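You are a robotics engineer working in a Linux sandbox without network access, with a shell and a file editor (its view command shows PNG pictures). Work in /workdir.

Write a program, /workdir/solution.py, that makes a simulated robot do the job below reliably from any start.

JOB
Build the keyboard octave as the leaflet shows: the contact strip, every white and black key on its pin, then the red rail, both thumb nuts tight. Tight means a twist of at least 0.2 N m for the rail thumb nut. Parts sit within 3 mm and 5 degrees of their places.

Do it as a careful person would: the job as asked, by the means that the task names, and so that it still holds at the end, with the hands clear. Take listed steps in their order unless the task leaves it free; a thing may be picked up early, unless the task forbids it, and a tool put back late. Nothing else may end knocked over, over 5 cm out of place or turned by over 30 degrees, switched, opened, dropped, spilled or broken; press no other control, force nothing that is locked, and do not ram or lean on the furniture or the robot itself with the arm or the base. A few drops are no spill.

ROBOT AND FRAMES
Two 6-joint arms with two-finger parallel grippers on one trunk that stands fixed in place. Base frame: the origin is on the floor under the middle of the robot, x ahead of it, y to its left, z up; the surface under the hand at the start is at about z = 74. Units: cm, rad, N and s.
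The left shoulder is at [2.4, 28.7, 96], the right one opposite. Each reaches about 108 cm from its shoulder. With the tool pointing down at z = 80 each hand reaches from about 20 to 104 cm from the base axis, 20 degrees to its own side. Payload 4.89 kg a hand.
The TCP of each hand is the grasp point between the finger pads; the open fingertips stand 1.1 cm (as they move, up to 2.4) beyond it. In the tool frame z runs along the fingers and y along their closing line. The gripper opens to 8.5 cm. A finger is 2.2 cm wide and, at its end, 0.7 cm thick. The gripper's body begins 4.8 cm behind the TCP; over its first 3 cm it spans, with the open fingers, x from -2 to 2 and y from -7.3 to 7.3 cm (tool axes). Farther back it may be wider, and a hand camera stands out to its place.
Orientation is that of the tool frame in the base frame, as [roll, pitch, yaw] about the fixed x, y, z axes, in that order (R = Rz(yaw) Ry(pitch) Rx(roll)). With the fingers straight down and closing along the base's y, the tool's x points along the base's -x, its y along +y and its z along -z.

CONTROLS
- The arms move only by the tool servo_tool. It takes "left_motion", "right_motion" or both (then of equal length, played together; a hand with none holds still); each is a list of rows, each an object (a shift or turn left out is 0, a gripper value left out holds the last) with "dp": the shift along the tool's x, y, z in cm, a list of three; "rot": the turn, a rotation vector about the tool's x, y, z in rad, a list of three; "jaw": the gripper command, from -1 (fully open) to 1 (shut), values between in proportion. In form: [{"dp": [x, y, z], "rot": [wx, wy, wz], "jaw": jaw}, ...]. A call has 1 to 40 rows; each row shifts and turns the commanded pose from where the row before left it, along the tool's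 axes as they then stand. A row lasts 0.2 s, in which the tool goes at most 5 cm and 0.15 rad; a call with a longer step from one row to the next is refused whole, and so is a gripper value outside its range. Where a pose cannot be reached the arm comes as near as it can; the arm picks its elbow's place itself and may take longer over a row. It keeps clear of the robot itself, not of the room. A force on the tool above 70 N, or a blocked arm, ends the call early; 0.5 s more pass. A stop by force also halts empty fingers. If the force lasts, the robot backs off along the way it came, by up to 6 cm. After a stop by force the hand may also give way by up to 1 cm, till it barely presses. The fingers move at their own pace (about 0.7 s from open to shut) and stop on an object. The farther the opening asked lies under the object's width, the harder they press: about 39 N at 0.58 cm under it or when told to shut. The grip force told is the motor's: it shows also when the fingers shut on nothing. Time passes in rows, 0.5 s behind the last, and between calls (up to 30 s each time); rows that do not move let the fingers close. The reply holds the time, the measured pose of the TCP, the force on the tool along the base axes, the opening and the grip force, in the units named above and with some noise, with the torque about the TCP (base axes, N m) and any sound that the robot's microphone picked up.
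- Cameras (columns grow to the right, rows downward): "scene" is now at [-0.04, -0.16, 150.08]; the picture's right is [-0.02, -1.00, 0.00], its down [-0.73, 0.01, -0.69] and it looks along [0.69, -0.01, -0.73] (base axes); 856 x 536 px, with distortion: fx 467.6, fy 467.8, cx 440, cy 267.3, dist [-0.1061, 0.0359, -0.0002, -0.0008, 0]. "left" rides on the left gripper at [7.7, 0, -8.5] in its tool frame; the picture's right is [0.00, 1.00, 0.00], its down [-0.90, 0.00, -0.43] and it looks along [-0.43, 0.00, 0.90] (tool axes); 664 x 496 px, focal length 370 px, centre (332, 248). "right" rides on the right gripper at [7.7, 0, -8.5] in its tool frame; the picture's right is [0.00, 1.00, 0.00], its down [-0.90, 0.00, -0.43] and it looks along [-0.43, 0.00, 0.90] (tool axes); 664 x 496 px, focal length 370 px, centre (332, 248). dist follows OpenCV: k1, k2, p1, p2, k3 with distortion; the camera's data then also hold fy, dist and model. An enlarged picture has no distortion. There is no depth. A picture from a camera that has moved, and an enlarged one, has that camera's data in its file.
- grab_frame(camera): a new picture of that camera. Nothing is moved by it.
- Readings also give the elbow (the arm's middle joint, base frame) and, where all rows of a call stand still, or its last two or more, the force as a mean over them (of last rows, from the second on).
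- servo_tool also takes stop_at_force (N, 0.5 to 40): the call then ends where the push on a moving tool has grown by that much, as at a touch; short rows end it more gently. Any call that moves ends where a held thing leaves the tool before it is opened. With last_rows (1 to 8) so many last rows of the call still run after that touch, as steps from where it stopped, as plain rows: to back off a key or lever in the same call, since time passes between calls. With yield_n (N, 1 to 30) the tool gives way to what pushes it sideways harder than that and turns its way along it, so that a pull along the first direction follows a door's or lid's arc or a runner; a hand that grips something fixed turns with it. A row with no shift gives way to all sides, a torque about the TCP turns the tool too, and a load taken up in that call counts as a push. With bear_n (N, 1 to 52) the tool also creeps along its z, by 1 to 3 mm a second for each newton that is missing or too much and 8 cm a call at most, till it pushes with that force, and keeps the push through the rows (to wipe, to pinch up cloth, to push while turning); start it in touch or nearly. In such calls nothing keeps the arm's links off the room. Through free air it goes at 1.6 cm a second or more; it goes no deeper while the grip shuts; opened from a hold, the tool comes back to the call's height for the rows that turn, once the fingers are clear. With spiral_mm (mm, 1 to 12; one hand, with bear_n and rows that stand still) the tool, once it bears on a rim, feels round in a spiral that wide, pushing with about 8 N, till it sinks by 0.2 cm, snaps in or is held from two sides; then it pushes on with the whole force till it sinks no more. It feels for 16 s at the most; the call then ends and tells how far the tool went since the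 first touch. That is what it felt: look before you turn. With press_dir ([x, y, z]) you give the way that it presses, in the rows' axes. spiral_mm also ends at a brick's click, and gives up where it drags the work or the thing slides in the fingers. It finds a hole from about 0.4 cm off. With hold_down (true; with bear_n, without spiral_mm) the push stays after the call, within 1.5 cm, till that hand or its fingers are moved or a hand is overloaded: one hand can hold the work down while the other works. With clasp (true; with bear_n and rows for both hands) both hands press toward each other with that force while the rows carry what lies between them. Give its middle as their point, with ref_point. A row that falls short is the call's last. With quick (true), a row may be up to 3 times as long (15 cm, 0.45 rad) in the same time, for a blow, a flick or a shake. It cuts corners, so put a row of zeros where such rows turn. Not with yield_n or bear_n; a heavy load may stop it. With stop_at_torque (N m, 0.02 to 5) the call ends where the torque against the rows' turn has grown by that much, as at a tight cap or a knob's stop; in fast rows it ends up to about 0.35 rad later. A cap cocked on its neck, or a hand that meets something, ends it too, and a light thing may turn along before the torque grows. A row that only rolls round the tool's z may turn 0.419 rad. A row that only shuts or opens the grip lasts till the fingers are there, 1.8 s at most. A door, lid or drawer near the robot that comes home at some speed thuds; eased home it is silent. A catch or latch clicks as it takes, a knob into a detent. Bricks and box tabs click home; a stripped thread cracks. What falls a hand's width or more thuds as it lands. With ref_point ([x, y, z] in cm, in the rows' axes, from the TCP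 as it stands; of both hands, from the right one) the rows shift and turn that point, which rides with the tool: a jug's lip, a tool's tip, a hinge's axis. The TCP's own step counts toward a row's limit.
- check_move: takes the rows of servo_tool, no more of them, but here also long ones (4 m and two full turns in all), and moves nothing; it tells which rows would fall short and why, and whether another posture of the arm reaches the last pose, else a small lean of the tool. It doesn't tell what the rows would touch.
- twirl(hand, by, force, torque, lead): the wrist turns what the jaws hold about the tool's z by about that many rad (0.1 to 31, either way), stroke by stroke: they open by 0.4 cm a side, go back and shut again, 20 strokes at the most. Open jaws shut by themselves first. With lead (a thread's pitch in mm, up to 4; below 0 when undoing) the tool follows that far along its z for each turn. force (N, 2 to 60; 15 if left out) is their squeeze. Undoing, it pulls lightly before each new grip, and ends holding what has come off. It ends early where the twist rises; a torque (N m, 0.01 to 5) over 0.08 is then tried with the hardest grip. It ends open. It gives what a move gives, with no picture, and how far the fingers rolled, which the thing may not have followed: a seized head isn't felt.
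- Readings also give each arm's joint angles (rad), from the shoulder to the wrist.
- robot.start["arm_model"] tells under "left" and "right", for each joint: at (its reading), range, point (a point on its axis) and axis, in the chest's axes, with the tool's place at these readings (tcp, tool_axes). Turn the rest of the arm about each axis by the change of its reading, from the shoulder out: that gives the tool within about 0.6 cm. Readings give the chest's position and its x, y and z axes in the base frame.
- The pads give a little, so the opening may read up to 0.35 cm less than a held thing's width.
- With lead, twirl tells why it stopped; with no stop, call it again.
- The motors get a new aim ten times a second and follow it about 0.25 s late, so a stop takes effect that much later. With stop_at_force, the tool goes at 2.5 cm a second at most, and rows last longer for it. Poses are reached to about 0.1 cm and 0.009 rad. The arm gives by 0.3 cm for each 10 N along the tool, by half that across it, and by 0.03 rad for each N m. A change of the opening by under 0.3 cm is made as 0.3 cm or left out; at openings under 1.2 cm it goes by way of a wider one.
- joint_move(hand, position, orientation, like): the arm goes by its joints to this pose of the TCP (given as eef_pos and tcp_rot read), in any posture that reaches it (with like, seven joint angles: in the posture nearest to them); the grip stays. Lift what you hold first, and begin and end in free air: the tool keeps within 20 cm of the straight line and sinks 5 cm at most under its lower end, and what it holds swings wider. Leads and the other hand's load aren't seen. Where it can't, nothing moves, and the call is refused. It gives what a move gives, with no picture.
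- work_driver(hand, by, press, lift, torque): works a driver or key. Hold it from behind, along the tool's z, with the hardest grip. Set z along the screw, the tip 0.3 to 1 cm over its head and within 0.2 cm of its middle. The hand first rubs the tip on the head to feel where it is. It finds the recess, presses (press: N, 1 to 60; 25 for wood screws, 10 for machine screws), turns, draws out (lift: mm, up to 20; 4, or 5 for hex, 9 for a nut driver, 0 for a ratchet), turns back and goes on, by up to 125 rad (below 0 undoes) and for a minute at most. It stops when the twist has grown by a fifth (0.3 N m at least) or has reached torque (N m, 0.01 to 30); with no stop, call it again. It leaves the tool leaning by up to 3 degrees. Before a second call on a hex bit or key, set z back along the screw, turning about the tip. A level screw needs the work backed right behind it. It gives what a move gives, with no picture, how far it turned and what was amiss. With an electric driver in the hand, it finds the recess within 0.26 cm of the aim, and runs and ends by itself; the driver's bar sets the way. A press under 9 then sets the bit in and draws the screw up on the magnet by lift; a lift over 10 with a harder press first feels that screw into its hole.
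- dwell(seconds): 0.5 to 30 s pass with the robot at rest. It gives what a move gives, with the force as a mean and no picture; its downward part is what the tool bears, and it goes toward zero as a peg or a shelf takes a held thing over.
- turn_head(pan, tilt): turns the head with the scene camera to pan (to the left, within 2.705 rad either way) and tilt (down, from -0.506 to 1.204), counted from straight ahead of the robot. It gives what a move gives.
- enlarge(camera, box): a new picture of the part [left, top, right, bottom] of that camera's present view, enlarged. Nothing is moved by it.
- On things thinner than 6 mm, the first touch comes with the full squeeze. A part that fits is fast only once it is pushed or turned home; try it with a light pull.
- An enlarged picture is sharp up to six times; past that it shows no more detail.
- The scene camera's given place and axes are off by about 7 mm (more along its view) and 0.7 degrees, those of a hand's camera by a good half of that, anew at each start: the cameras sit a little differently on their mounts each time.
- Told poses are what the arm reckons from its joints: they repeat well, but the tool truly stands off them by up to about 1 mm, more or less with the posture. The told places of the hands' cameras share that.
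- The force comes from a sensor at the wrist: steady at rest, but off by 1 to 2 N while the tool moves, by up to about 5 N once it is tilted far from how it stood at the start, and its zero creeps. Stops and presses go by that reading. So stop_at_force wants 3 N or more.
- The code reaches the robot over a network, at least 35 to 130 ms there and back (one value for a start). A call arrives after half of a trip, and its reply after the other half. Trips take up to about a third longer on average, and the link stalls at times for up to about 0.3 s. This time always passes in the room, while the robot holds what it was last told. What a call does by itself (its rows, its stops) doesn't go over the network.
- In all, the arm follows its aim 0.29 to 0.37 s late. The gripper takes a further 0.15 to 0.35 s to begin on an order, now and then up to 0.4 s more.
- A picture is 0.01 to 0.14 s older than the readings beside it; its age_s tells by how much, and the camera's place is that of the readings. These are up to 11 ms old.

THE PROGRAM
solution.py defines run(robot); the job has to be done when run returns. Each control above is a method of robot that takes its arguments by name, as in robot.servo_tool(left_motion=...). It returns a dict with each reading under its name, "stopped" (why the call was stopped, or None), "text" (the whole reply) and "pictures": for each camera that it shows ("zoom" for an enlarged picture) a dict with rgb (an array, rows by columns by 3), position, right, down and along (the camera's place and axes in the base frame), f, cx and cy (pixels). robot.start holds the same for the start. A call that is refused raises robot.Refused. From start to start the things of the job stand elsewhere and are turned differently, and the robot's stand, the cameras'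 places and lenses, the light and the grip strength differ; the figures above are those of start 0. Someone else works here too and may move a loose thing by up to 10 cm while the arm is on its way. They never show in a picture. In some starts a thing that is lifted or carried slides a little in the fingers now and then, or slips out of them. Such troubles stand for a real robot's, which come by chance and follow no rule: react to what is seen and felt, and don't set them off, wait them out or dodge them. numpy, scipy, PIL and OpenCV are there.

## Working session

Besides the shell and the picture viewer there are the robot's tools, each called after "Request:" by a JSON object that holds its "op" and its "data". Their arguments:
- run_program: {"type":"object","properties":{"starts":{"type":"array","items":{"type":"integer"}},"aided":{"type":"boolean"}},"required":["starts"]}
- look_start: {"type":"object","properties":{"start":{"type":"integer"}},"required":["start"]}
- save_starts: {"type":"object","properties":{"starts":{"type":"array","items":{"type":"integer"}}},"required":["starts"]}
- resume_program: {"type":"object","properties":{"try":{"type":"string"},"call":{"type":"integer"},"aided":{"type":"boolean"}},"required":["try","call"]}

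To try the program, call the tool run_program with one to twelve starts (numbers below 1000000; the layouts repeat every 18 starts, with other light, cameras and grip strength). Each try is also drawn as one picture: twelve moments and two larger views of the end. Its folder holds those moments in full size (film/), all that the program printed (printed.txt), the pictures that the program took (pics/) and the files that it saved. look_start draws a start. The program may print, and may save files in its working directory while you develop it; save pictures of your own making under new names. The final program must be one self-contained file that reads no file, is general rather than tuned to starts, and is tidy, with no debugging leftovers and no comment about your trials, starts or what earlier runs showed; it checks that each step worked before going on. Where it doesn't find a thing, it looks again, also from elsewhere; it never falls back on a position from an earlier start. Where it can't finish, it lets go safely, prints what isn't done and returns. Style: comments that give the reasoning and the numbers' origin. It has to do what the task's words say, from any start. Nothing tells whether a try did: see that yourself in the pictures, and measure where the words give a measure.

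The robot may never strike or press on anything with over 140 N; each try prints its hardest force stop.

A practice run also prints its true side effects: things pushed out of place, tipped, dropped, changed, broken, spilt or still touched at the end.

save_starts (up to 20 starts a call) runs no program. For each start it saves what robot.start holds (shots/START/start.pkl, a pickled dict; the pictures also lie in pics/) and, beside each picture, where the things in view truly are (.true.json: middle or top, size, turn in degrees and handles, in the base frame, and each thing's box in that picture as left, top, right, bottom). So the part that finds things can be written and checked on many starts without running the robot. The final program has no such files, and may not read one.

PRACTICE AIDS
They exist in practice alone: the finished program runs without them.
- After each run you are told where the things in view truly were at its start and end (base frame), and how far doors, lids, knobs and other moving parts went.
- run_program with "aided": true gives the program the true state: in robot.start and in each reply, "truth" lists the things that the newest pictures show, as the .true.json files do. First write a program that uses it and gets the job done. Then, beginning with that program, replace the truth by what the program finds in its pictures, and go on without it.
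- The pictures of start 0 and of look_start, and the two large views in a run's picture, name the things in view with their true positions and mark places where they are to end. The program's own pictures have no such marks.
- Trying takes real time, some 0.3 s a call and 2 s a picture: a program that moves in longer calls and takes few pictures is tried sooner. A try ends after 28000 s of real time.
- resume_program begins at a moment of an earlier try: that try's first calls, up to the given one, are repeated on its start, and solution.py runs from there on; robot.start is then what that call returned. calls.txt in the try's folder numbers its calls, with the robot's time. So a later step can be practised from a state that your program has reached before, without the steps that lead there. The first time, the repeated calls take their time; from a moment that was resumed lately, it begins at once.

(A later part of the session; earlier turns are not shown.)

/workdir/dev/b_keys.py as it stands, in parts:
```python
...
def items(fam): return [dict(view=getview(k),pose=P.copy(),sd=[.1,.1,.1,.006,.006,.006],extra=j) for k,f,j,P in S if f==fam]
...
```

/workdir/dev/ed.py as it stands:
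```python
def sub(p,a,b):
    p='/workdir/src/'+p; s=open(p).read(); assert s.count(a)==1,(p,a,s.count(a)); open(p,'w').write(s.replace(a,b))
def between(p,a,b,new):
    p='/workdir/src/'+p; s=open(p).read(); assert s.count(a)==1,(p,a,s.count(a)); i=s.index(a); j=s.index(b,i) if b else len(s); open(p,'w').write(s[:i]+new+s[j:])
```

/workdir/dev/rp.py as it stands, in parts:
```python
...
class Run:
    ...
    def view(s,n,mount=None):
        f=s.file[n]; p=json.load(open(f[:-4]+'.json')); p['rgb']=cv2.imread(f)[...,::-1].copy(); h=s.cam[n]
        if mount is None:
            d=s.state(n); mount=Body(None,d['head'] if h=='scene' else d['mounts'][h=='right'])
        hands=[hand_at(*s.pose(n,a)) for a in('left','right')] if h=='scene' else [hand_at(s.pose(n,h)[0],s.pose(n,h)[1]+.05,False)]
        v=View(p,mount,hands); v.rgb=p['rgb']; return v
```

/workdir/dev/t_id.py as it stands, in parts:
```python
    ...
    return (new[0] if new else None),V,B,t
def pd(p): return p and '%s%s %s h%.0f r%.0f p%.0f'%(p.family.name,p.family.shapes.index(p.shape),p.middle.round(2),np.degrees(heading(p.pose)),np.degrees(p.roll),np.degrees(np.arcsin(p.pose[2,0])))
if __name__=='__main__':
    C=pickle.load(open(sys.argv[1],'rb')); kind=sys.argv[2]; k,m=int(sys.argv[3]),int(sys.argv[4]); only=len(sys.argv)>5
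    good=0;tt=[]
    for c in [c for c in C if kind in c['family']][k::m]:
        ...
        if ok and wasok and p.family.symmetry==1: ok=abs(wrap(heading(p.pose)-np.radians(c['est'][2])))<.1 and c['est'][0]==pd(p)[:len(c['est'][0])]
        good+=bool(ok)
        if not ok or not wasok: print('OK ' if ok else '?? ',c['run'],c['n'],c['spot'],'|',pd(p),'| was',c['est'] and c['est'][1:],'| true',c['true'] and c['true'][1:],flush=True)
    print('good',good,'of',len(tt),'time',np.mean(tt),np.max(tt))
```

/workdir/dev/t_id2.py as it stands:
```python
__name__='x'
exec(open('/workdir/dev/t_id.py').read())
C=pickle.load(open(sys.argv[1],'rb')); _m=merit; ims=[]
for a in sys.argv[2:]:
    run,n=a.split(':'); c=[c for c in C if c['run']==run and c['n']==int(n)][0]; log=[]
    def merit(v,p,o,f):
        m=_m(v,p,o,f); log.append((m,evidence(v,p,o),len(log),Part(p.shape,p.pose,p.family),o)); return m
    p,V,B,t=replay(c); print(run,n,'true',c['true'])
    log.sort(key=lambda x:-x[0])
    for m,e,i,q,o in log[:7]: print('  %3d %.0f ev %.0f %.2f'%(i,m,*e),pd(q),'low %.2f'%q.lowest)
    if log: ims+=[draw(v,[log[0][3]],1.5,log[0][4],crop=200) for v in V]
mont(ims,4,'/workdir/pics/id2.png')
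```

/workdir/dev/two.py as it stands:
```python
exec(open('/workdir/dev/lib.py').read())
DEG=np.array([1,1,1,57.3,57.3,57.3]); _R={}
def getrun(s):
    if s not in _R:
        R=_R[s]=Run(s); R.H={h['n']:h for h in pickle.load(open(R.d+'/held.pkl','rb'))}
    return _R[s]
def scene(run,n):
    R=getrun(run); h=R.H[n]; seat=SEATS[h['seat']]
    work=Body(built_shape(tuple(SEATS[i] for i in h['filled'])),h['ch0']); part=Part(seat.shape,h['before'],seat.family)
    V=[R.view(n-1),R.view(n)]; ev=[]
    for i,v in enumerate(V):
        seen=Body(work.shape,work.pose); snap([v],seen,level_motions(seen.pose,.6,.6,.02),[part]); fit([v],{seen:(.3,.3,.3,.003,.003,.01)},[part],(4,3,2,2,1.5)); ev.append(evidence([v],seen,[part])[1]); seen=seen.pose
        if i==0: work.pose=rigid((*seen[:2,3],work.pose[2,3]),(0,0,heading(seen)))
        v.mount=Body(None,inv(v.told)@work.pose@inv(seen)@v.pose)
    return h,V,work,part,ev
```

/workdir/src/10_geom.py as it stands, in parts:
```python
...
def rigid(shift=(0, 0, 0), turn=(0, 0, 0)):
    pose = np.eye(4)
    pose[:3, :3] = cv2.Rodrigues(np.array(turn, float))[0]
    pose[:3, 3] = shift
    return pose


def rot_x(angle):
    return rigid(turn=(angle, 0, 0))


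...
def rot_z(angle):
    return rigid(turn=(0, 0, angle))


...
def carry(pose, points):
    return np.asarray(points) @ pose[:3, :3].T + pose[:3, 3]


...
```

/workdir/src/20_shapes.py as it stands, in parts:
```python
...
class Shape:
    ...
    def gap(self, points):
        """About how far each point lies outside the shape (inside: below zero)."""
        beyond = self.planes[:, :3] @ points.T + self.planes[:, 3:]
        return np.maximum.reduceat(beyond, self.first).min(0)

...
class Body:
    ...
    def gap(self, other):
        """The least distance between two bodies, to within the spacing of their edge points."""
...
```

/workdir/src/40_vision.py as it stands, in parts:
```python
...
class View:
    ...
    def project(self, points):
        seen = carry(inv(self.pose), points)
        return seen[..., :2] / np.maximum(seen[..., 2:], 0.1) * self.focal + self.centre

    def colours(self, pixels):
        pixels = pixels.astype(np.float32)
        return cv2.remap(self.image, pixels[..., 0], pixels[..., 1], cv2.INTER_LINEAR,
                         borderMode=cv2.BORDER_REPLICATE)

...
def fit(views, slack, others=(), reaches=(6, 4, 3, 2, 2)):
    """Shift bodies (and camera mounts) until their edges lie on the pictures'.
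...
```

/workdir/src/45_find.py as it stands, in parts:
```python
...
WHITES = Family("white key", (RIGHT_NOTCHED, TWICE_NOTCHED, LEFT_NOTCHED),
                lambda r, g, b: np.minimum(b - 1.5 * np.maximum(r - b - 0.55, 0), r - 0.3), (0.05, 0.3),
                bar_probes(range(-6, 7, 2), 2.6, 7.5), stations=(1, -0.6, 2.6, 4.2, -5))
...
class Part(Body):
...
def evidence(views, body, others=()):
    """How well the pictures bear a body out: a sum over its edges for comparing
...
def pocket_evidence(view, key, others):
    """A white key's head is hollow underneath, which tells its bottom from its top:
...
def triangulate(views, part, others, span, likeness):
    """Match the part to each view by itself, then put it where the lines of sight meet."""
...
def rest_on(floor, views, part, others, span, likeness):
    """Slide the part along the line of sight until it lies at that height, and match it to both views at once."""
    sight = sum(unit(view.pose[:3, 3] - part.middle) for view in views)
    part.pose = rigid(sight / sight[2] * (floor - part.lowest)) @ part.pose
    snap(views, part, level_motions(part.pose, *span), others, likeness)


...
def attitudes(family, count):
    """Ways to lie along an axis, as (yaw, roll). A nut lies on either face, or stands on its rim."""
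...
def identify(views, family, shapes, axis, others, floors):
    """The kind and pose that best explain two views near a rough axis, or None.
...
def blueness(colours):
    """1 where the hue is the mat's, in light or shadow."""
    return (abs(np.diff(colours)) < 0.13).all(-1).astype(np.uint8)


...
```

View /workdir/pics/id2.png

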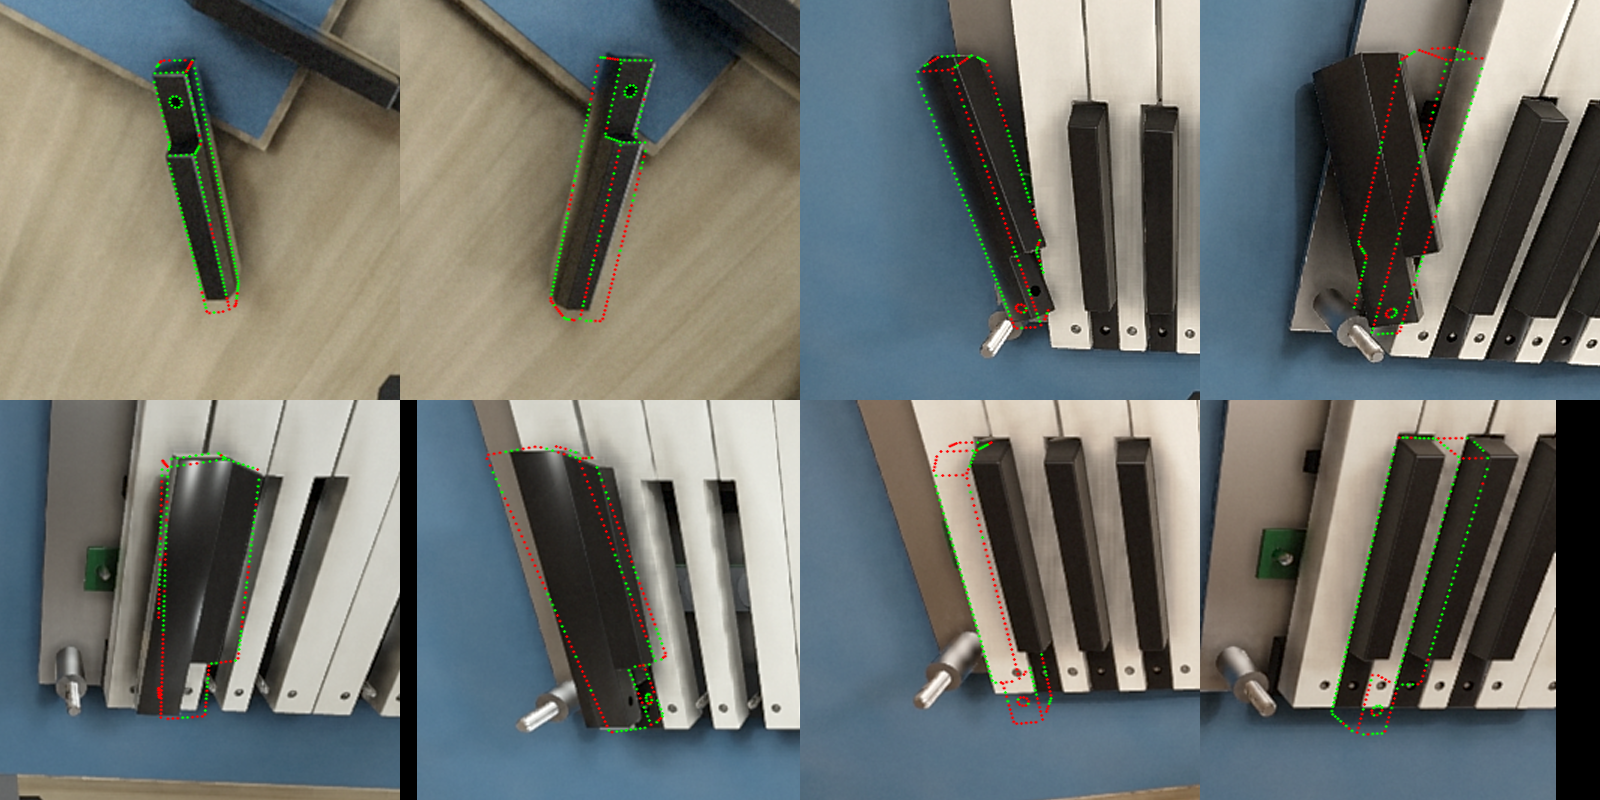

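```bash
cd /workdir && python - <<'EOF'
exec(open('dev/ed.py').read())
between('45_find.py','def merit(','def attitudes(','''def merit(views, part, others):
    """The evidence for a part, less what is unlikely about its pose and colour."""
    core = carry(part.pose, 0.6 * part.shape.hull + 0.4 * part.shape.middle)
    if sum((other.shape.gap(carry(inv(other.pose), core)) < -0.1).mean() for other in others) > 0.2:
        return -np.inf      # it has settled on edges of things that are known already
    alike = np.mean([part.family.likeness(view.colours(view.project(core)[None])) for view in views])
    # Any three long edges look much alike, and a key seldom rests on an edge.
    total = evidence(views, part, others)[0] * (1 - 0.2 * np.sin(2 * part.roll) ** 2) * (0.5 + 0.5 * alike)
    return total + sum(pocket_evidence(view, part, others) for view in views if part.family is WHITES)


''')
between('45_find.py','def identify(','def blueness(','''def identify(views, family, shapes, axis, others, floors):
    """The kind and pose that best explain two views near a rough axis, or None. A wide search in quarter
    turns comes first, then narrower ones in twelfths, each about the best so far, until one fits well."""
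    merits = {}
    for count, span, likeness, starts in ((4, (2, 1.5, 0.25), family.likeness, [None, *floors]),
                                          (12, (0.9, 0.8, 0.06), None, [None]),
                                          (12, (1.2, 1.2, 0.2), family.likeness, [None]),
                                          (12, (0.6, 0.6, 0.1), None, [None])):
        for shape, (yaw, roll), floor in itertools.product(shapes, attitudes(family, count), starts):
            part = Part(shape, axis @ rot_z(yaw) @ rot_x(roll) @ rigid(-shape.middle), family)
            if floor is None:
                triangulate(views, part, others, span, likeness)
            else:
                rest_on(floor, views, part, others, span, likeness)
            fit(views, {part: [1, 1, 1, 0.15, 0.1, 0.1]}, others)
            merits[part] = merit(views, part, others)
        best = max(merits, key=merits.get)
        axis, backed = best.axis, evidence(views, best, others)[1]
        if count > 4 and backed > 0.85:
            break
    return best if merits[best] > 0 and backed > 0.6 else None


''')
EOF
sed -i 's/def merit(v,p,o,f)/def merit(v,p,o)/; s/_m(v,p,o,f)/_m(v,p,o)/' dev/t_id2.py
OMP_NUM_THREADS=1 python dev/t_id2.py dev/insp.pkl 016_start18:32 017_start21:664 017_start21:296 016_start3:446
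```

```text
016_start18 32 true ('loose black ', array([ 94.5, -42.5,  76.2]), 33.0, 9.0)
   48 533 ev 547 0.97 black key0 [ 94.37 -42.44  76.14] h123 r-6 p8 low 73.92
    2 341 ev 351 0.72 black key0 [ 94.42 -42.51  76.57] h124 r-0 p1 low 74.99
   24 340 ev 350 0.72 black key0 [ 94.42 -42.5   76.57] h124 r-0 p2 low 74.98
    0 306 ev 317 0.74 black key0 [ 94.07 -42.13  76.27] h123 r-2 p9 low 74.01
   36 265 ev 280 0.65 black key0 [ 94.36 -42.34  76.77] h-57 r-0 p-6 low 74.77
    1 253 ev 267 0.81 black key0 [ 94.81 -42.37  75.33] h116 r-5 p-5 low 73.44
   12 235 ev 245 0.78 black key0 [ 94.25 -42.27  76.04] h-57 r3 p6 low 74.04
017_start21 664 true ('loose black ', array([82. , -6. , 77.8]), -93.0, 57.0)
   46 453 ev 550 0.96 black key0 [81.85 -6.07 77.64] h20 r-56 p17 low 74.91
   45 350 ev 356 0.91 black key0 [81.91 -5.83 77.2 ] h20 r-87 p16 low 75.19
   26 318 ev 391 0.78 black key0 [81.84 -6.06 77.62] h-159 r55 p-17 low 74.91
   27 251 ev 261 0.71 black key0 [81.99 -5.94 77.04] h-159 r83 p-18 low 74.81
   39 236 ev 249 0.68 black key0 [81.96 -6.01 77.14] h20 r100 p18 low 75.03
   47 229 ev 262 0.84 black key0 [81.8  -6.28 77.82] h20 r-26 p19 low 74.68
   25 215 ev 266 0.80 black key0 [81.85 -6.39 77.88] h-158 r37 p-19 low 74.80
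017_start21 296 true None
   57 584 ev 594 0.99 black key0 [82.53 -1.89 80.21] h-0 r-85 p-0 low 79.54
   63 446 ev 457 0.85 black key0 [82.54 -1.89 80.21] h-180 r86 p-0 low 79.52
   51 428 ev 434 0.78 black key0 [82.54 -1.93 80.21] h0 r91 p0 low 79.66
   56 397 ev 452 0.87 black key0 [82.56 -1.76 80.35] h0 r-115 p0 low 79.30
   69 396 ev 401 0.76 black key0 [82.55 -1.93 80.22] h-180 r-90 p0 low 79.66
   55 374 ev 447 0.89 black key0 [82.55 -2.12 79.74] h-0 r-148 p0 low 78.24
   65 338 ev 403 0.87 black key0 [82.55 -2.12 79.73] h180 r148 p-0 low 78.25
016_start3 446 true ('loose black ', array([81.6, -1.8, 78.1]), -95.0, 0.0)
   72 214 ev 294 0.72 black key0 [81.52 -1.91 80.39] h-5 r-5 p-0 low 78.90
   24 213 ev 293 0.73 black key0 [81.63 -1.92 80.39] h-5 r-5 p-0 low 78.89
   48 195 ev 222 0.71 black key0 [82.21 -1.37 79.33] h-4 r-8 p-1 low 77.74
   78 186 ev 228 0.48 black key0 [81.53 -1.89 80.03] h-5 r180 p0 low 78.56
   63 181 ev 221 0.55 black key0 [80.85 -1.37 80.05] h175 r93 p-0 low 79.46
   82 180 ev 272 0.69 black key0 [81.49 -1.59 80.54] h-6 r-55 p-2 low 79.05
   39 180 ev 219 0.55 black key0 [80.85 -1.37 80.05] h175 r93 p-0 low 79.46
```

View /workdir/pics/id2.png

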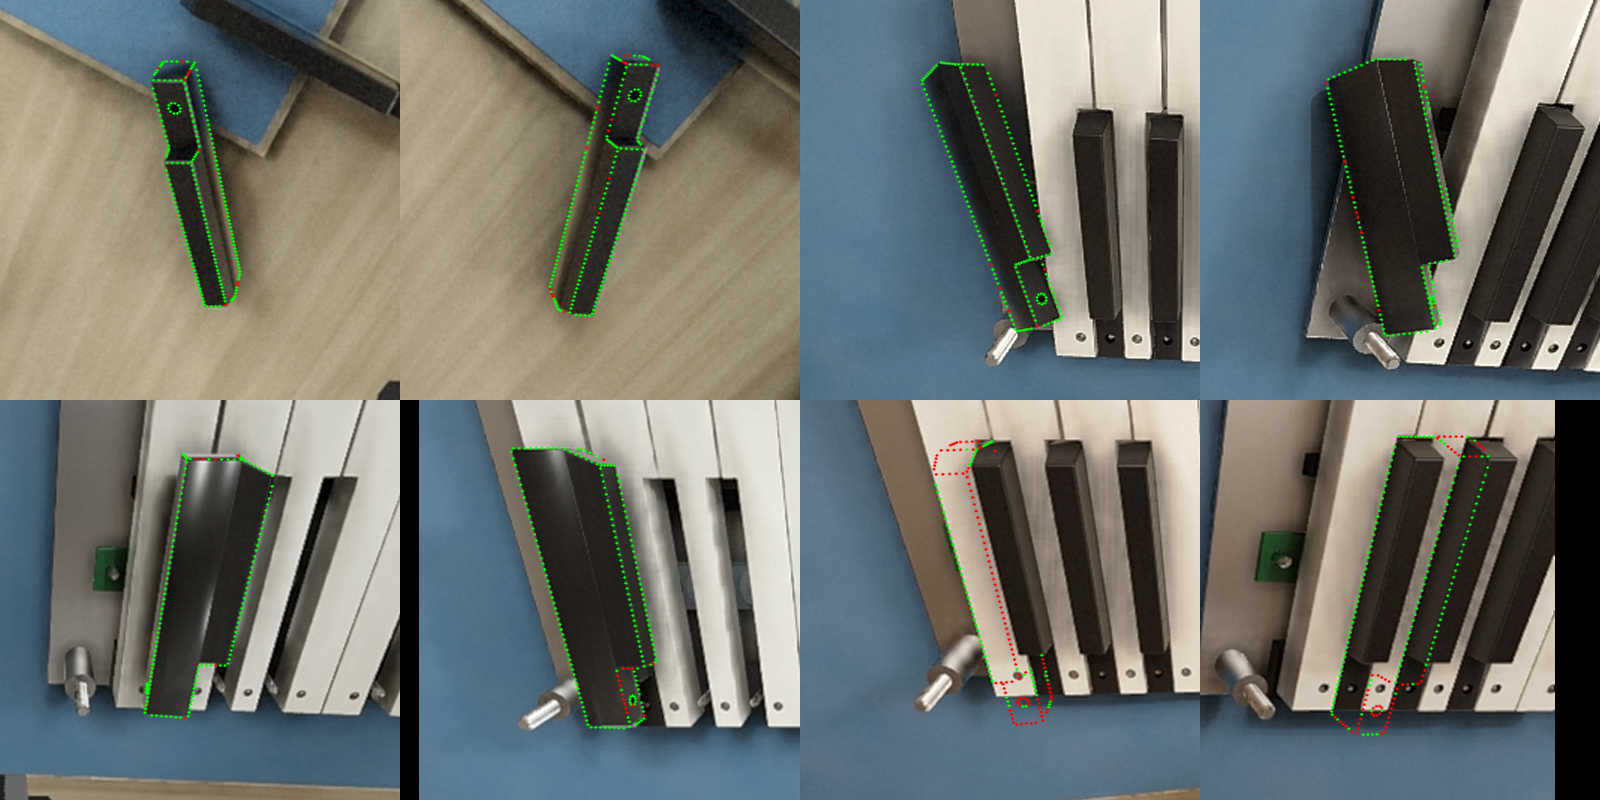

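```bash
cd /workdir && python - <<'EOF'
s=open('dev/t_id.py').read()
s=s.replace("def pd(p)","""_id=identify; LAST={}
def identify(v,f,sh,a,o,fl):
    r=_id(v,f,sh,a,o,fl); LAST['b']=r and round(evidence(v,r,o)[1],2); LAST['a']=r and round(float(np.mean([f.likeness(w.colours(w.project(carry(r.pose,.6*r.shape.hull+.4*r.shape.middle))[None])) for w in v])),2); return r
def pd(p)""")
s=s.replace("good=0;tt=[]","good=0;tt=[];BK={}").replace("        good+=bool(ok)\n","        good+=bool(ok)\n        if ok: BK.setdefault(c['family'],[]).append((LAST['b'],LAST['a']))\n")
s=s.replace("c['spot'],'|',pd(p),","c['spot'],'|',pd(p),LAST,")
s+="    for f,b in BK.items(): b=np.array(b); print(f,len(b),'backed',np.sort(b[:,0])[:6],'alike',np.sort(b[:,1])[:4])\n"
open('dev/t_id.py','w').write(s)
EOF
(OMP_NUM_THREADS=1 timeout 570 python dev/t_id.py dev/insp.pkl black 0 1 > /tmp/a0.txt & OMP_NUM_THREADS=1 timeout 570 sh -c 'for k in nut strip rail; do python dev/t_id.py dev/insp.pkl $k 0 1; done' > /tmp/a1.txt; wait); cat /tmp/a0.txt /tmp/a1.txt | sed 's/np.float64//g' | cut -c1-250
```

```text
??  016_start14 28 [ 87.19 -41.6 ] | black key0 [ 89.15 -43.74  75.41] h-152 r0 p-0 {'b': (0.99), 'a': 1.0} | was None | true None
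??  016_start14 48 [100.94 -27.85] | black key0 [103.08 -29.38  76.13] h156 r0 p8 {'b': (0.96), 'a': 0.7} | was None | true None
??  016_start14 251 [101.17 -27.73] | black key0 [103.11 -29.37  76.09] h156 r0 p8 {'b': (0.95), 'a': 0.63} | was None | true None
??  016_start14 279 [101.17 -27.73] | black key0 [103.07 -29.39  76.1 ] h156 r0 p8 {'b': (0.95), 'a': 0.63} | was None | true None
OK  016_start18 52 [ 59.28 -27.2 ] | black key0 [ 59.62 -27.7   75.44] h-84 r0 p0 {'b': (0.82), 'a': 0.84} | was (array([ 60.26, -28.07,  75.53]), -83.0, -27.0, -0.0) | true (array([ 59.8, -27.7,  75.4]), -174.0, 0.0)
OK  016_start18 298 [ 60.08 -27.67] | black key0 [ 60.05 -27.67  75.42] h-84 r0 p0 {'b': (0.85), 'a': 0.85} | was (array([ 60.64, -28.31,  74.41]), -83.0, 0.0, 0.0) | true (array([ 60.2, -27.6,  75.4]), -174.0, 0.0)
??  016_start3 28 [ 85.91 -39.8 ] | black key0 [ 88.52 -40.75  74.56] h-106 r-90 p0 {'b': (0.97), 'a': 0.9} | was None | true None
??  016_start3 198 [ 86.05 -39.42] | black key0 [ 88.55 -40.76  74.53] h-107 r-90 p0 {'b': (1.0), 'a': 0.91} | was None | true None
??  016_start3 260 [ 86.05 -39.67] | black key0 [ 88.54 -40.74  74.53] h-106 r-90 p-0 {'b': (0.97), 'a': 0.9} | was None | true None
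??  016_start3 284 [ 86.8  -39.17] | black key0 [ 88.53 -40.74  74.53] h-106 r-90 p-0 {'b': (0.97), 'a': 0.89} | was None | true None
??  016_start3 289 [88.8  34.83] | None {'b': (0.97), 'a': 0.89} | was None | true None
??  016_start3 294 [83.3  -4.17] | black key0 [83.46 -1.87 77.12] h-0 r176 p0 {'b': (0.97), 'a': 0.28} | was (array([83.97, -3.09, 77.36]), 180.0, -58.0, 0.0) | true (array([81.1, -3.1, 77.6]), -90.0, 0.0)
??  016_start3 374 [83.92 -3.08] | None {'b': None, 'a': None} | was (array([81.49, -2.71, 77.51]), -5.0, -108.0, 0.0) | true (array([81.6, -1.8, 78.1]), -95.0, 0.0)
??  016_start3 446 [81.49 -2.71] | black key0 [81.52 -1.91 80.39] h-5 r-5 p-0 {'b': (0.72), 'a': 0.47} | was (array([81.17, -2.91, 78.08]), -9.0, -105.0, 10.0) | true (array([81.6, -1.8, 78.1]), -95.0, 0.0)
??  016_start3 455 [81.17 -2.91] | black key0 [81.51 -0.98 80.65] h-5 r-26 p0 {'b': (0.78), 'a': 0.85} | was (array([81.56, -2.67, 77.6 ]), -5.0, -105.0, 0.0) | true (array([81.6, -1.8, 78.1]), -95.0, 0.0)
??  016_start3 464 [81.56 -2.67] | black key0 [81.51 -1.91 80.51] h-5 r-5 p-0 {'b': (0.71), 'a': 0.46} | was (array([80.84, -2.63, 77.58]), 175.0, 106.0, -0.0) | true (array([81.6, -1.8, 78.1]), -95.0, 0.0)
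??  016_start3 473 [80.84 -2.63] | black key0 [81.55 -1.9  80.45] h-5 r-5 p-0 {'b': (0.71), 'a': 0.46} | was (array([81.97, -3.38, 78.53]), 175.0, -152.0, -0.0) | true (array([81.6, -1.8, 78.1]), -95.0, 0.0)
??  016_start3 482 [81.97 -3.38] | black key0 [82.09 -2.13 78.98] h-5 r95 p0 {'b': (0.61), 'a': 0.58} | was (array([81.33, -2.81, 78.13]), -13.0, -87.0, -5.0) | true (array([81.6, -1.8, 78.1]), -95.0, 0.0)
??  016_start3 491 [81.33 -2.81] | black key0 [81.52 -0.27 79.86] h-5 r-93 p-0 {'b': (0.78), 'a': 0.63} | was (array([81.5 , -3.49, 77.74]), 175.0, -161.0, -0.0) | true (array([81.6, -1.8, 78.1]), -95.0, 0.0)
OK  017_start21 54 [ 94.92 -22.38] | black key0 [ 98.17 -22.72  74.43] h-97 r-90 p-0 {'b': (0.99), 'a': 0.91} | was (array([ 96.31, -23.32,  78.16]), -91.0, 0.0, -13.0) | true (array([ 98.3, -22.6,  74.6]), 4.0, 90.0)
??  017_start21 296 [83.17  0.32] | black key0 [82.53 -1.89 80.21] h-0 r-85 p-0 {'b': (0.99), 'a': 0.97} | was None | true None
OK  017_start21 302 [ 95.19 -22.14] | black key0 [ 98.17 -22.75  74.46] h-97 r-90 p-0 {'b': (0.99), 'a': 0.94} | was (array([ 97.17, -22.48,  72.62]), -96.0, 34.0, 2.0) | true (array([ 98.3, -22.6,  74.6]), 4.0, 90.0)
OK  017_start21 314 [ 96.51 -23.12] | black key0 [ 98.15 -22.76  74.46] h-97 r-90 p-0 {'b': (0.99), 'a': 0.95} | was (array([ 97.07, -23.83,  76.4 ]), -91.0, -90.0, -10.0) | true (array([ 98.3, -22.6,  74.6]), 4.0, 90.0)
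??  017_start21 657 [88.69 34.86] | None {'b': (0.96), 'a': 1.0} | was None | true None
OK  017_start33 54 [ 60.54 -14.38] | black key0 [ 61.26 -14.56  75.44] h-90 r0 p-0 {'b': (0.94), 'a': 0.83} | was (array([ 61.77, -14.54,  74.31]), -89.0, 0.0, -2.0) | true (array([ 61.2, -14.5,  75.4]), -180.0, 0.0)
good 124 of 143 time 3.059427302244754 9.239153034999987
black key 124 backed [0.75 0.78 0.79 0.82 0.85 0.85] alike [0.71 0.77 0.83 0.84]
??  017_start50 870 [ 80.08 -20.45] | None {'b': (0.96), 'a': 0.93} | was (array([ 77.14, -25.1 ,  75.79]), -1.0, 0.0, 5.0) | true (array([ 77.2, -25.1,  76.3]), -155.0, 90.0)
OK  017_start50 883 [ 77.4  -24.83] | thumb nut0 [ 77.09 -25.12  76.32] h-156 r90 p0 {'b': (1.0), 'a': 0.73} | was (array([ 77.22, -24.99,  75.77]), 1.0, 0.0, 3.0) | true (array([ 77.2, -25.1,  76.3]), -155.0, 90.0)
OK  017_start50 896 [ 77.48 -24.82] | thumb nut0 [ 77.09 -25.13  76.32] h-156 r90 p0 {'b': (0.99), 'a': 0.73} | was (array([ 77.22, -25.02,  75.73]), -2.0, 0.0, -0.0) | true (array([ 77.2, -25.1,  76.3]), -155.0, 90.0)
??  017_start50 922 [73.99  0.83] | thumb nut0 [73.89  0.73 76.32] h-154 r90 p0 {'b': (0.99), 'a': 0.85} | was None | true None
??  017_start50 928 [ 98.44 -11.85] | None {'b': (0.99), 'a': 0.85} | was None | true None
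??  017_start50 933 [73.44  0.65] | thumb nut0 [73.9   0.73 76.32] h-154 r90 p0 {'b': (0.98), 'a': 0.86} | was None | true None
??  017_start50 952 [97.19 -7.1 ] | None {'b': None, 'a': None} | was None | true None
??  017_start50 956 [ 94.44 -15.1 ] | thumb nut0 [92.09 -9.8  77.54] h91 r86 p0 {'b': (0.85), 'a': 0.21} | was None | true None
??  017_start50 960 [ 94.19 -10.6 ] | None {'b': (0.85), 'a': 0.21} | was None | true None
??  017_start50 964 [ 97.19 -14.35] | None {'b': None, 'a': None} | was None | true None
??  017_start50 973 [ 98.44 -11.85] | None {'b': None, 'a': None} | was None | true None
??  017_start50 978 [73.44  0.65] | thumb nut0 [73.9   0.74 76.32] h-155 r90 p0 {'b': (0.99), 'a': 0.85} | was None | true None
??  017_start50 997 [96.94 -7.1 ] | None {'b': None, 'a': None} | was None | true None
??  017_start50 1001 [ 97.19 -14.6 ] | None {'b': None, 'a': None} | was None | true None
??  017_start50 1005 [ 94.19 -10.6 ] | None {'b': None, 'a': None} | was None | true None
??  017_start50 1009 [ 94.44 -15.1 ] | thumb nut0 [ 92.58 -10.13  77.87] h29 r88 p-0 {'b': (0.74), 'a': 0.28} | was None | true None
??  017_start50 1018 [ 98.44 -11.85] | thumb nut0 [92.2  -9.91 77.97] h73 r74 p-3 {'b': (0.85), 'a': 0.23} | was None | true None
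??  017_start50 1023 [73.44  0.65] | thumb nut0 [73.88  0.75 76.32] h-155 r90 p0 {'b': (0.99), 'a': 0.86} | was None | true None
??  017_start50 1042 [96.94 -7.1 ] | None {'b': None, 'a': None} | was None | true None
??  017_start50 1046 [ 97.19 -14.6 ] | thumb nut0 [92.7  -9.72 77.17] h145 r178 p-5 {'b': (0.72), 'a': 0.16} | was None | true None
??  017_start50 1050 [ 94.19 -10.6 ] | None {'b': (0.72), 'a': 0.16} | was None | true None
??  017_start50 1054 [ 94.44 -14.85] | thumb nut0 [92.56 -9.93 78.02] h89 r-7 p0 {'b': (0.65), 'a': 0.34} | was None | true None
??  017_start50 1063 [ 98.44 -11.85] | None {'b': (0.65), 'a': 0.34} | was None | true None
??  017_start50 1068 [73.44  0.65] | thumb nut0 [73.89  0.72 76.32] h-155 r90 p0 {'b': (0.98), 'a': 0.86} | was None | true None
??  017_start50 1089 [ 94.44 -14.85] | None {'b': None, 'a': None} | was None | true None
??  017_start50 1095 [ 94.19 -10.35] | None {'b': None, 'a': None} | was None | true None
??  017_start50 1099 [ 97.19 -14.35] | thumb nut0 [92.1  -9.69 77.44] h-62 r87 p0 {'b': (0.69), 'a': 0.22} | was None | true None
??  017_start50 1108 [ 98.44 -11.85] | None {'b': (0.69), 'a': 0.22} | was None | true None
??  017_start50 1113 [73.44  0.65] | thumb nut0 [73.89  0.74 76.32] h-155 r90 p-0 {'b': (0.99), 'a': 0.86} | was None | true None
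??  017_start50 1134 [ 94.44 -14.85] | thumb nut0 [92.54 -9.74 77.98] h148 r-2 p-5 {'b': (0.79), 'a': 0.39} | was None | true None
??  017_start50 1140 [ 94.19 -10.6 ] | None {'b': (0.79), 'a': 0.39} | was None | true None
??  017_start50 1144 [ 97.19 -14.6 ] | thumb nut0 [91.5  -9.44 77.29] h152 r88 p-0 {'b': (0.6), 'a': 0.08} | was None | true None
??  017_start50 1153 [ 98.44 -11.85] | None {'b': (0.6), 'a': 0.08} | was None | true None
??  017_start50 1158 [73.44  0.65] | thumb nut0 [73.89  0.74 76.32] h-155 r90 p0 {'b': (0.99), 'a': 0.85} | was None | true None
??  017_start50 1179 [ 94.44 -15.1 ] | None {'b': None, 'a': None} | was None | true None
??  017_start50 1185 [ 94.19 -10.6 ] | None {'b': None, 'a': None} | was None | true None
??  017_start50 1189 [ 97.19 -14.35] | thumb nut0 [91.74 -9.45 76.88] h149 r84 p0 {'b': (0.62), 'a': 0.06} | was None | true None
??  017_start50 1198 [ 98.44 -11.85] | None {'b': (0.62), 'a': 0.06} | was None | true None
??  017_start50 1203 [73.44  0.65] | thumb nut0 [73.88  0.74 76.32] h-155 r90 p-0 {'b': (0.98), 'a': 0.85} | was None | true None
??  017_start50 1222 [96.94 -7.35] | None {'b': None, 'a': None} | was None | true None
??  017_start50 1226 [ 97.44 -14.6 ] | None {'b': None, 'a': None} | was None | true None
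??  017_start50 1230 [ 94.19 -10.6 ] | None {'b': None, 'a': None} | was None | true None
??  017_start50 1234 [93.69 -6.85] | thumb nut0 [94.19 -8.4  77.18] h115 r-157 p0 {'b': (0.91), 'a': 0.46} | was None | true None
??  017_start55 679 [93.01  3.95] | None {'b': None, 'a': None} | was None | true None
OK  017_start55 684 [ 73.01 -12.55] | thumb nut0 [ 73.8  -12.59  75.65] h-7 r-180 p0 {'b': (0.92), 'a': 0.96} | was (array([ 73.79, -12.59,  75.65]), -2.0, 0.0, -0.0) | true (array([ 73.8, -12.5,  75.7]), 89.0, 180.0)
OK  017_start55 719 [87.44 23.87] | thumb nut0 [87.4  23.93 80.  ] h-1 r180 p3 {'b': (0.93), 'a': 0.95} | was (array([87.41, 23.93, 79.71]), -1.0, -1.0, 4.0) | true (array([87.5, 23.9, 80.1]), 93.0, 180.0)
OK  017_start55 745 [87.49 23.88] | thumb nut0 [87.42 23.96 79.99] h-0 r179 p4 {'b': (0.89), 'a': 0.94} | was (array([87.43, 23.96, 79.71]), -2.0, -2.0, 4.0) | true (array([87.5, 23.9, 80.1]), -169.0, 180.0)
OK  017_start55 759 [87.38 23.92] | thumb nut0 [87.52 23.93 79.96] h-4 r180 p4 {'b': (0.9), 'a': 0.94} | was (array([87.54, 23.92, 79.66]), -3.0, -1.0, 3.0) | true (array([87.6, 23.9, 80.1]), -167.0, 180.0)
OK  017_start55 785 [87.46 23.9 ] | thumb nut0 [87.42 23.91 79.97] h-0 r180 p3 {'b': (0.94), 'a': 0.95} | was (array([87.42, 23.91, 79.68]), -0.0, -1.0, 2.0) | true (array([87.5, 23.9, 80.1]), 112.0, 180.0)
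OK  017_start55 812 [87.46 23.92] | thumb nut0 [87.48 23.92 80.01] h-2 r180 p3 {'b': (0.95), 'a': 0.95} | was (array([87.47, 23.93, 79.72]), 0.0, -1.0, 2.0) | true (array([87.5, 23.9, 80.1]), 23.0, 180.0)
OK  017_start55 838 [87.43 23.87] | thumb nut0 [87.42 23.9  79.98] h1 r179 p3 {'b': (0.91), 'a': 0.95} | was (array([87.42, 23.91, 79.68]), 1.0, -1.0, 2.0) | true (array([87.5, 23.9, 80.1]), -23.0, 180.0)
OK  017_start55 864 [87.39 23.9 ] | thumb nut0 [87.39 23.92 80.02] h1 r180 p2 {'b': (0.93), 'a': 0.95} | was (array([87.39, 23.92, 79.72]), 2.0, -1.0, 2.0) | true (array([87.5, 23.9, 80.1]), -23.0, 180.0)
OK  017_start55 890 [87.43 23.98] | thumb nut0 [87.45 23.96 79.96] h-0 r179 p4 {'b': (0.89), 'a': 0.94} | was (array([87.48, 23.96, 79.66]), 1.0, -2.0, 6.0) | true (array([87.5, 23.9, 80.1]), -68.0, 180.0)
OK  017_start55 916 [87.4  23.95] | thumb nut0 [87.44 23.98 79.99] h-3 r180 p3 {'b': (0.91), 'a': 0.95} | was (array([87.44, 23.97, 79.71]), -0.0, -1.0, 2.0) | true (array([87.5, 23.9, 80.1]), -67.0, 180.0)
good 32 of 74 time 1.95901859431081 3.4895077420000007
thumb nut 32 backed [0.89 0.89 0.9  0.91 0.91 0.92] alike [0.73 0.73 0.9  0.9 ]
??  016_start14 81 [88.94 23.9 ] | contact strip0 [89.95 24.48 76.46] h90 r-10 p-0 {'b': (0.98), 'a': 0.0} | was (array([89.95, 24.48, 76.46]), 90.0, -10.0, 0.0) | true (array([90. , 24.5, 76.6]), -90.0, 0.0)
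??  016_start18 77 [84.78 24.3 ] | contact strip0 [85.   24.44 76.47] h90 r-9 p0 {'b': (0.98), 'a': 0.0} | was (array([85.  , 24.44, 76.47]), 90.0, -9.0, 0.0) | true (array([85. , 24.5, 76.6]), -90.0, 0.0)
??  016_start37 81 [84.58 39.51] | contact strip0 [85.05 39.27 76.18] h90 r0 p-0 {'b': (0.98), 'a': 0.0} | was (array([85.05, 39.27, 76.18]), 90.0, 0.0, -0.0) | true (array([85. , 39.5, 76.6]), -90.0, 0.0)
??  017_start21 87 [84.67 29.37] | contact strip0 [85.   29.44 76.37] h90 r-10 p-0 {'b': (0.97), 'a': 0.0} | was (array([85.  , 29.44, 76.37]), 90.0, -10.0, -0.0) | true (array([85. , 29.5, 76.6]), -90.0, 0.0)
??  017_start26 84 [89.42 19.39] | contact strip0 [89.84 19.45 76.44] h90 r-9 p-0 {'b': (0.99), 'a': 0.0} | was (array([89.84, 19.45, 76.44]), 90.0, -9.0, 0.0) | true (array([90. , 19.5, 76.6]), -90.0, 0.0)
??  017_start50 84 [89.79 24.25] | contact strip0 [90.   24.36 76.5 ] h90 r-9 p-0 {'b': (0.99), 'a': 0.0} | was (array([90.  , 24.36, 76.5 ]), 90.0, -9.0, -0.0) | true (array([90. , 24.5, 76.6]), -90.0, 0.0)
??  017_start55 83 [84.9  39.31] | contact strip0 [84.92 39.5  76.46] h90 r-12 p0 {'b': (0.9), 'a': 0.0} | was (array([84.92, 39.5 , 76.46]), 90.0, -12.0, 0.0) | true (array([85. , 39.5, 76.6]), -90.0, 0.0)
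??  017_start59 83 [89.83 34.37] | contact strip0 [89.98 34.48 76.55] h90 r-10 p0 {'b': (0.97), 'a': 0.0} | was (array([89.98, 34.48, 76.55]), 90.0, -10.0, -0.0) | true (array([90. , 34.5, 76.6]), -90.0, 0.0)
good 2 of 10 time 0.36095902640000005 0.37474792999999984
contact strip 2 backed [0.91 0.96] alike [0. 0.]
good 11 of 11 time 0.36666788899999986 0.4811424519999994
rail 11 backed [0.79 0.79 0.81 0.98 0.98 0.99] alike [1. 1. 1. 1.]
```

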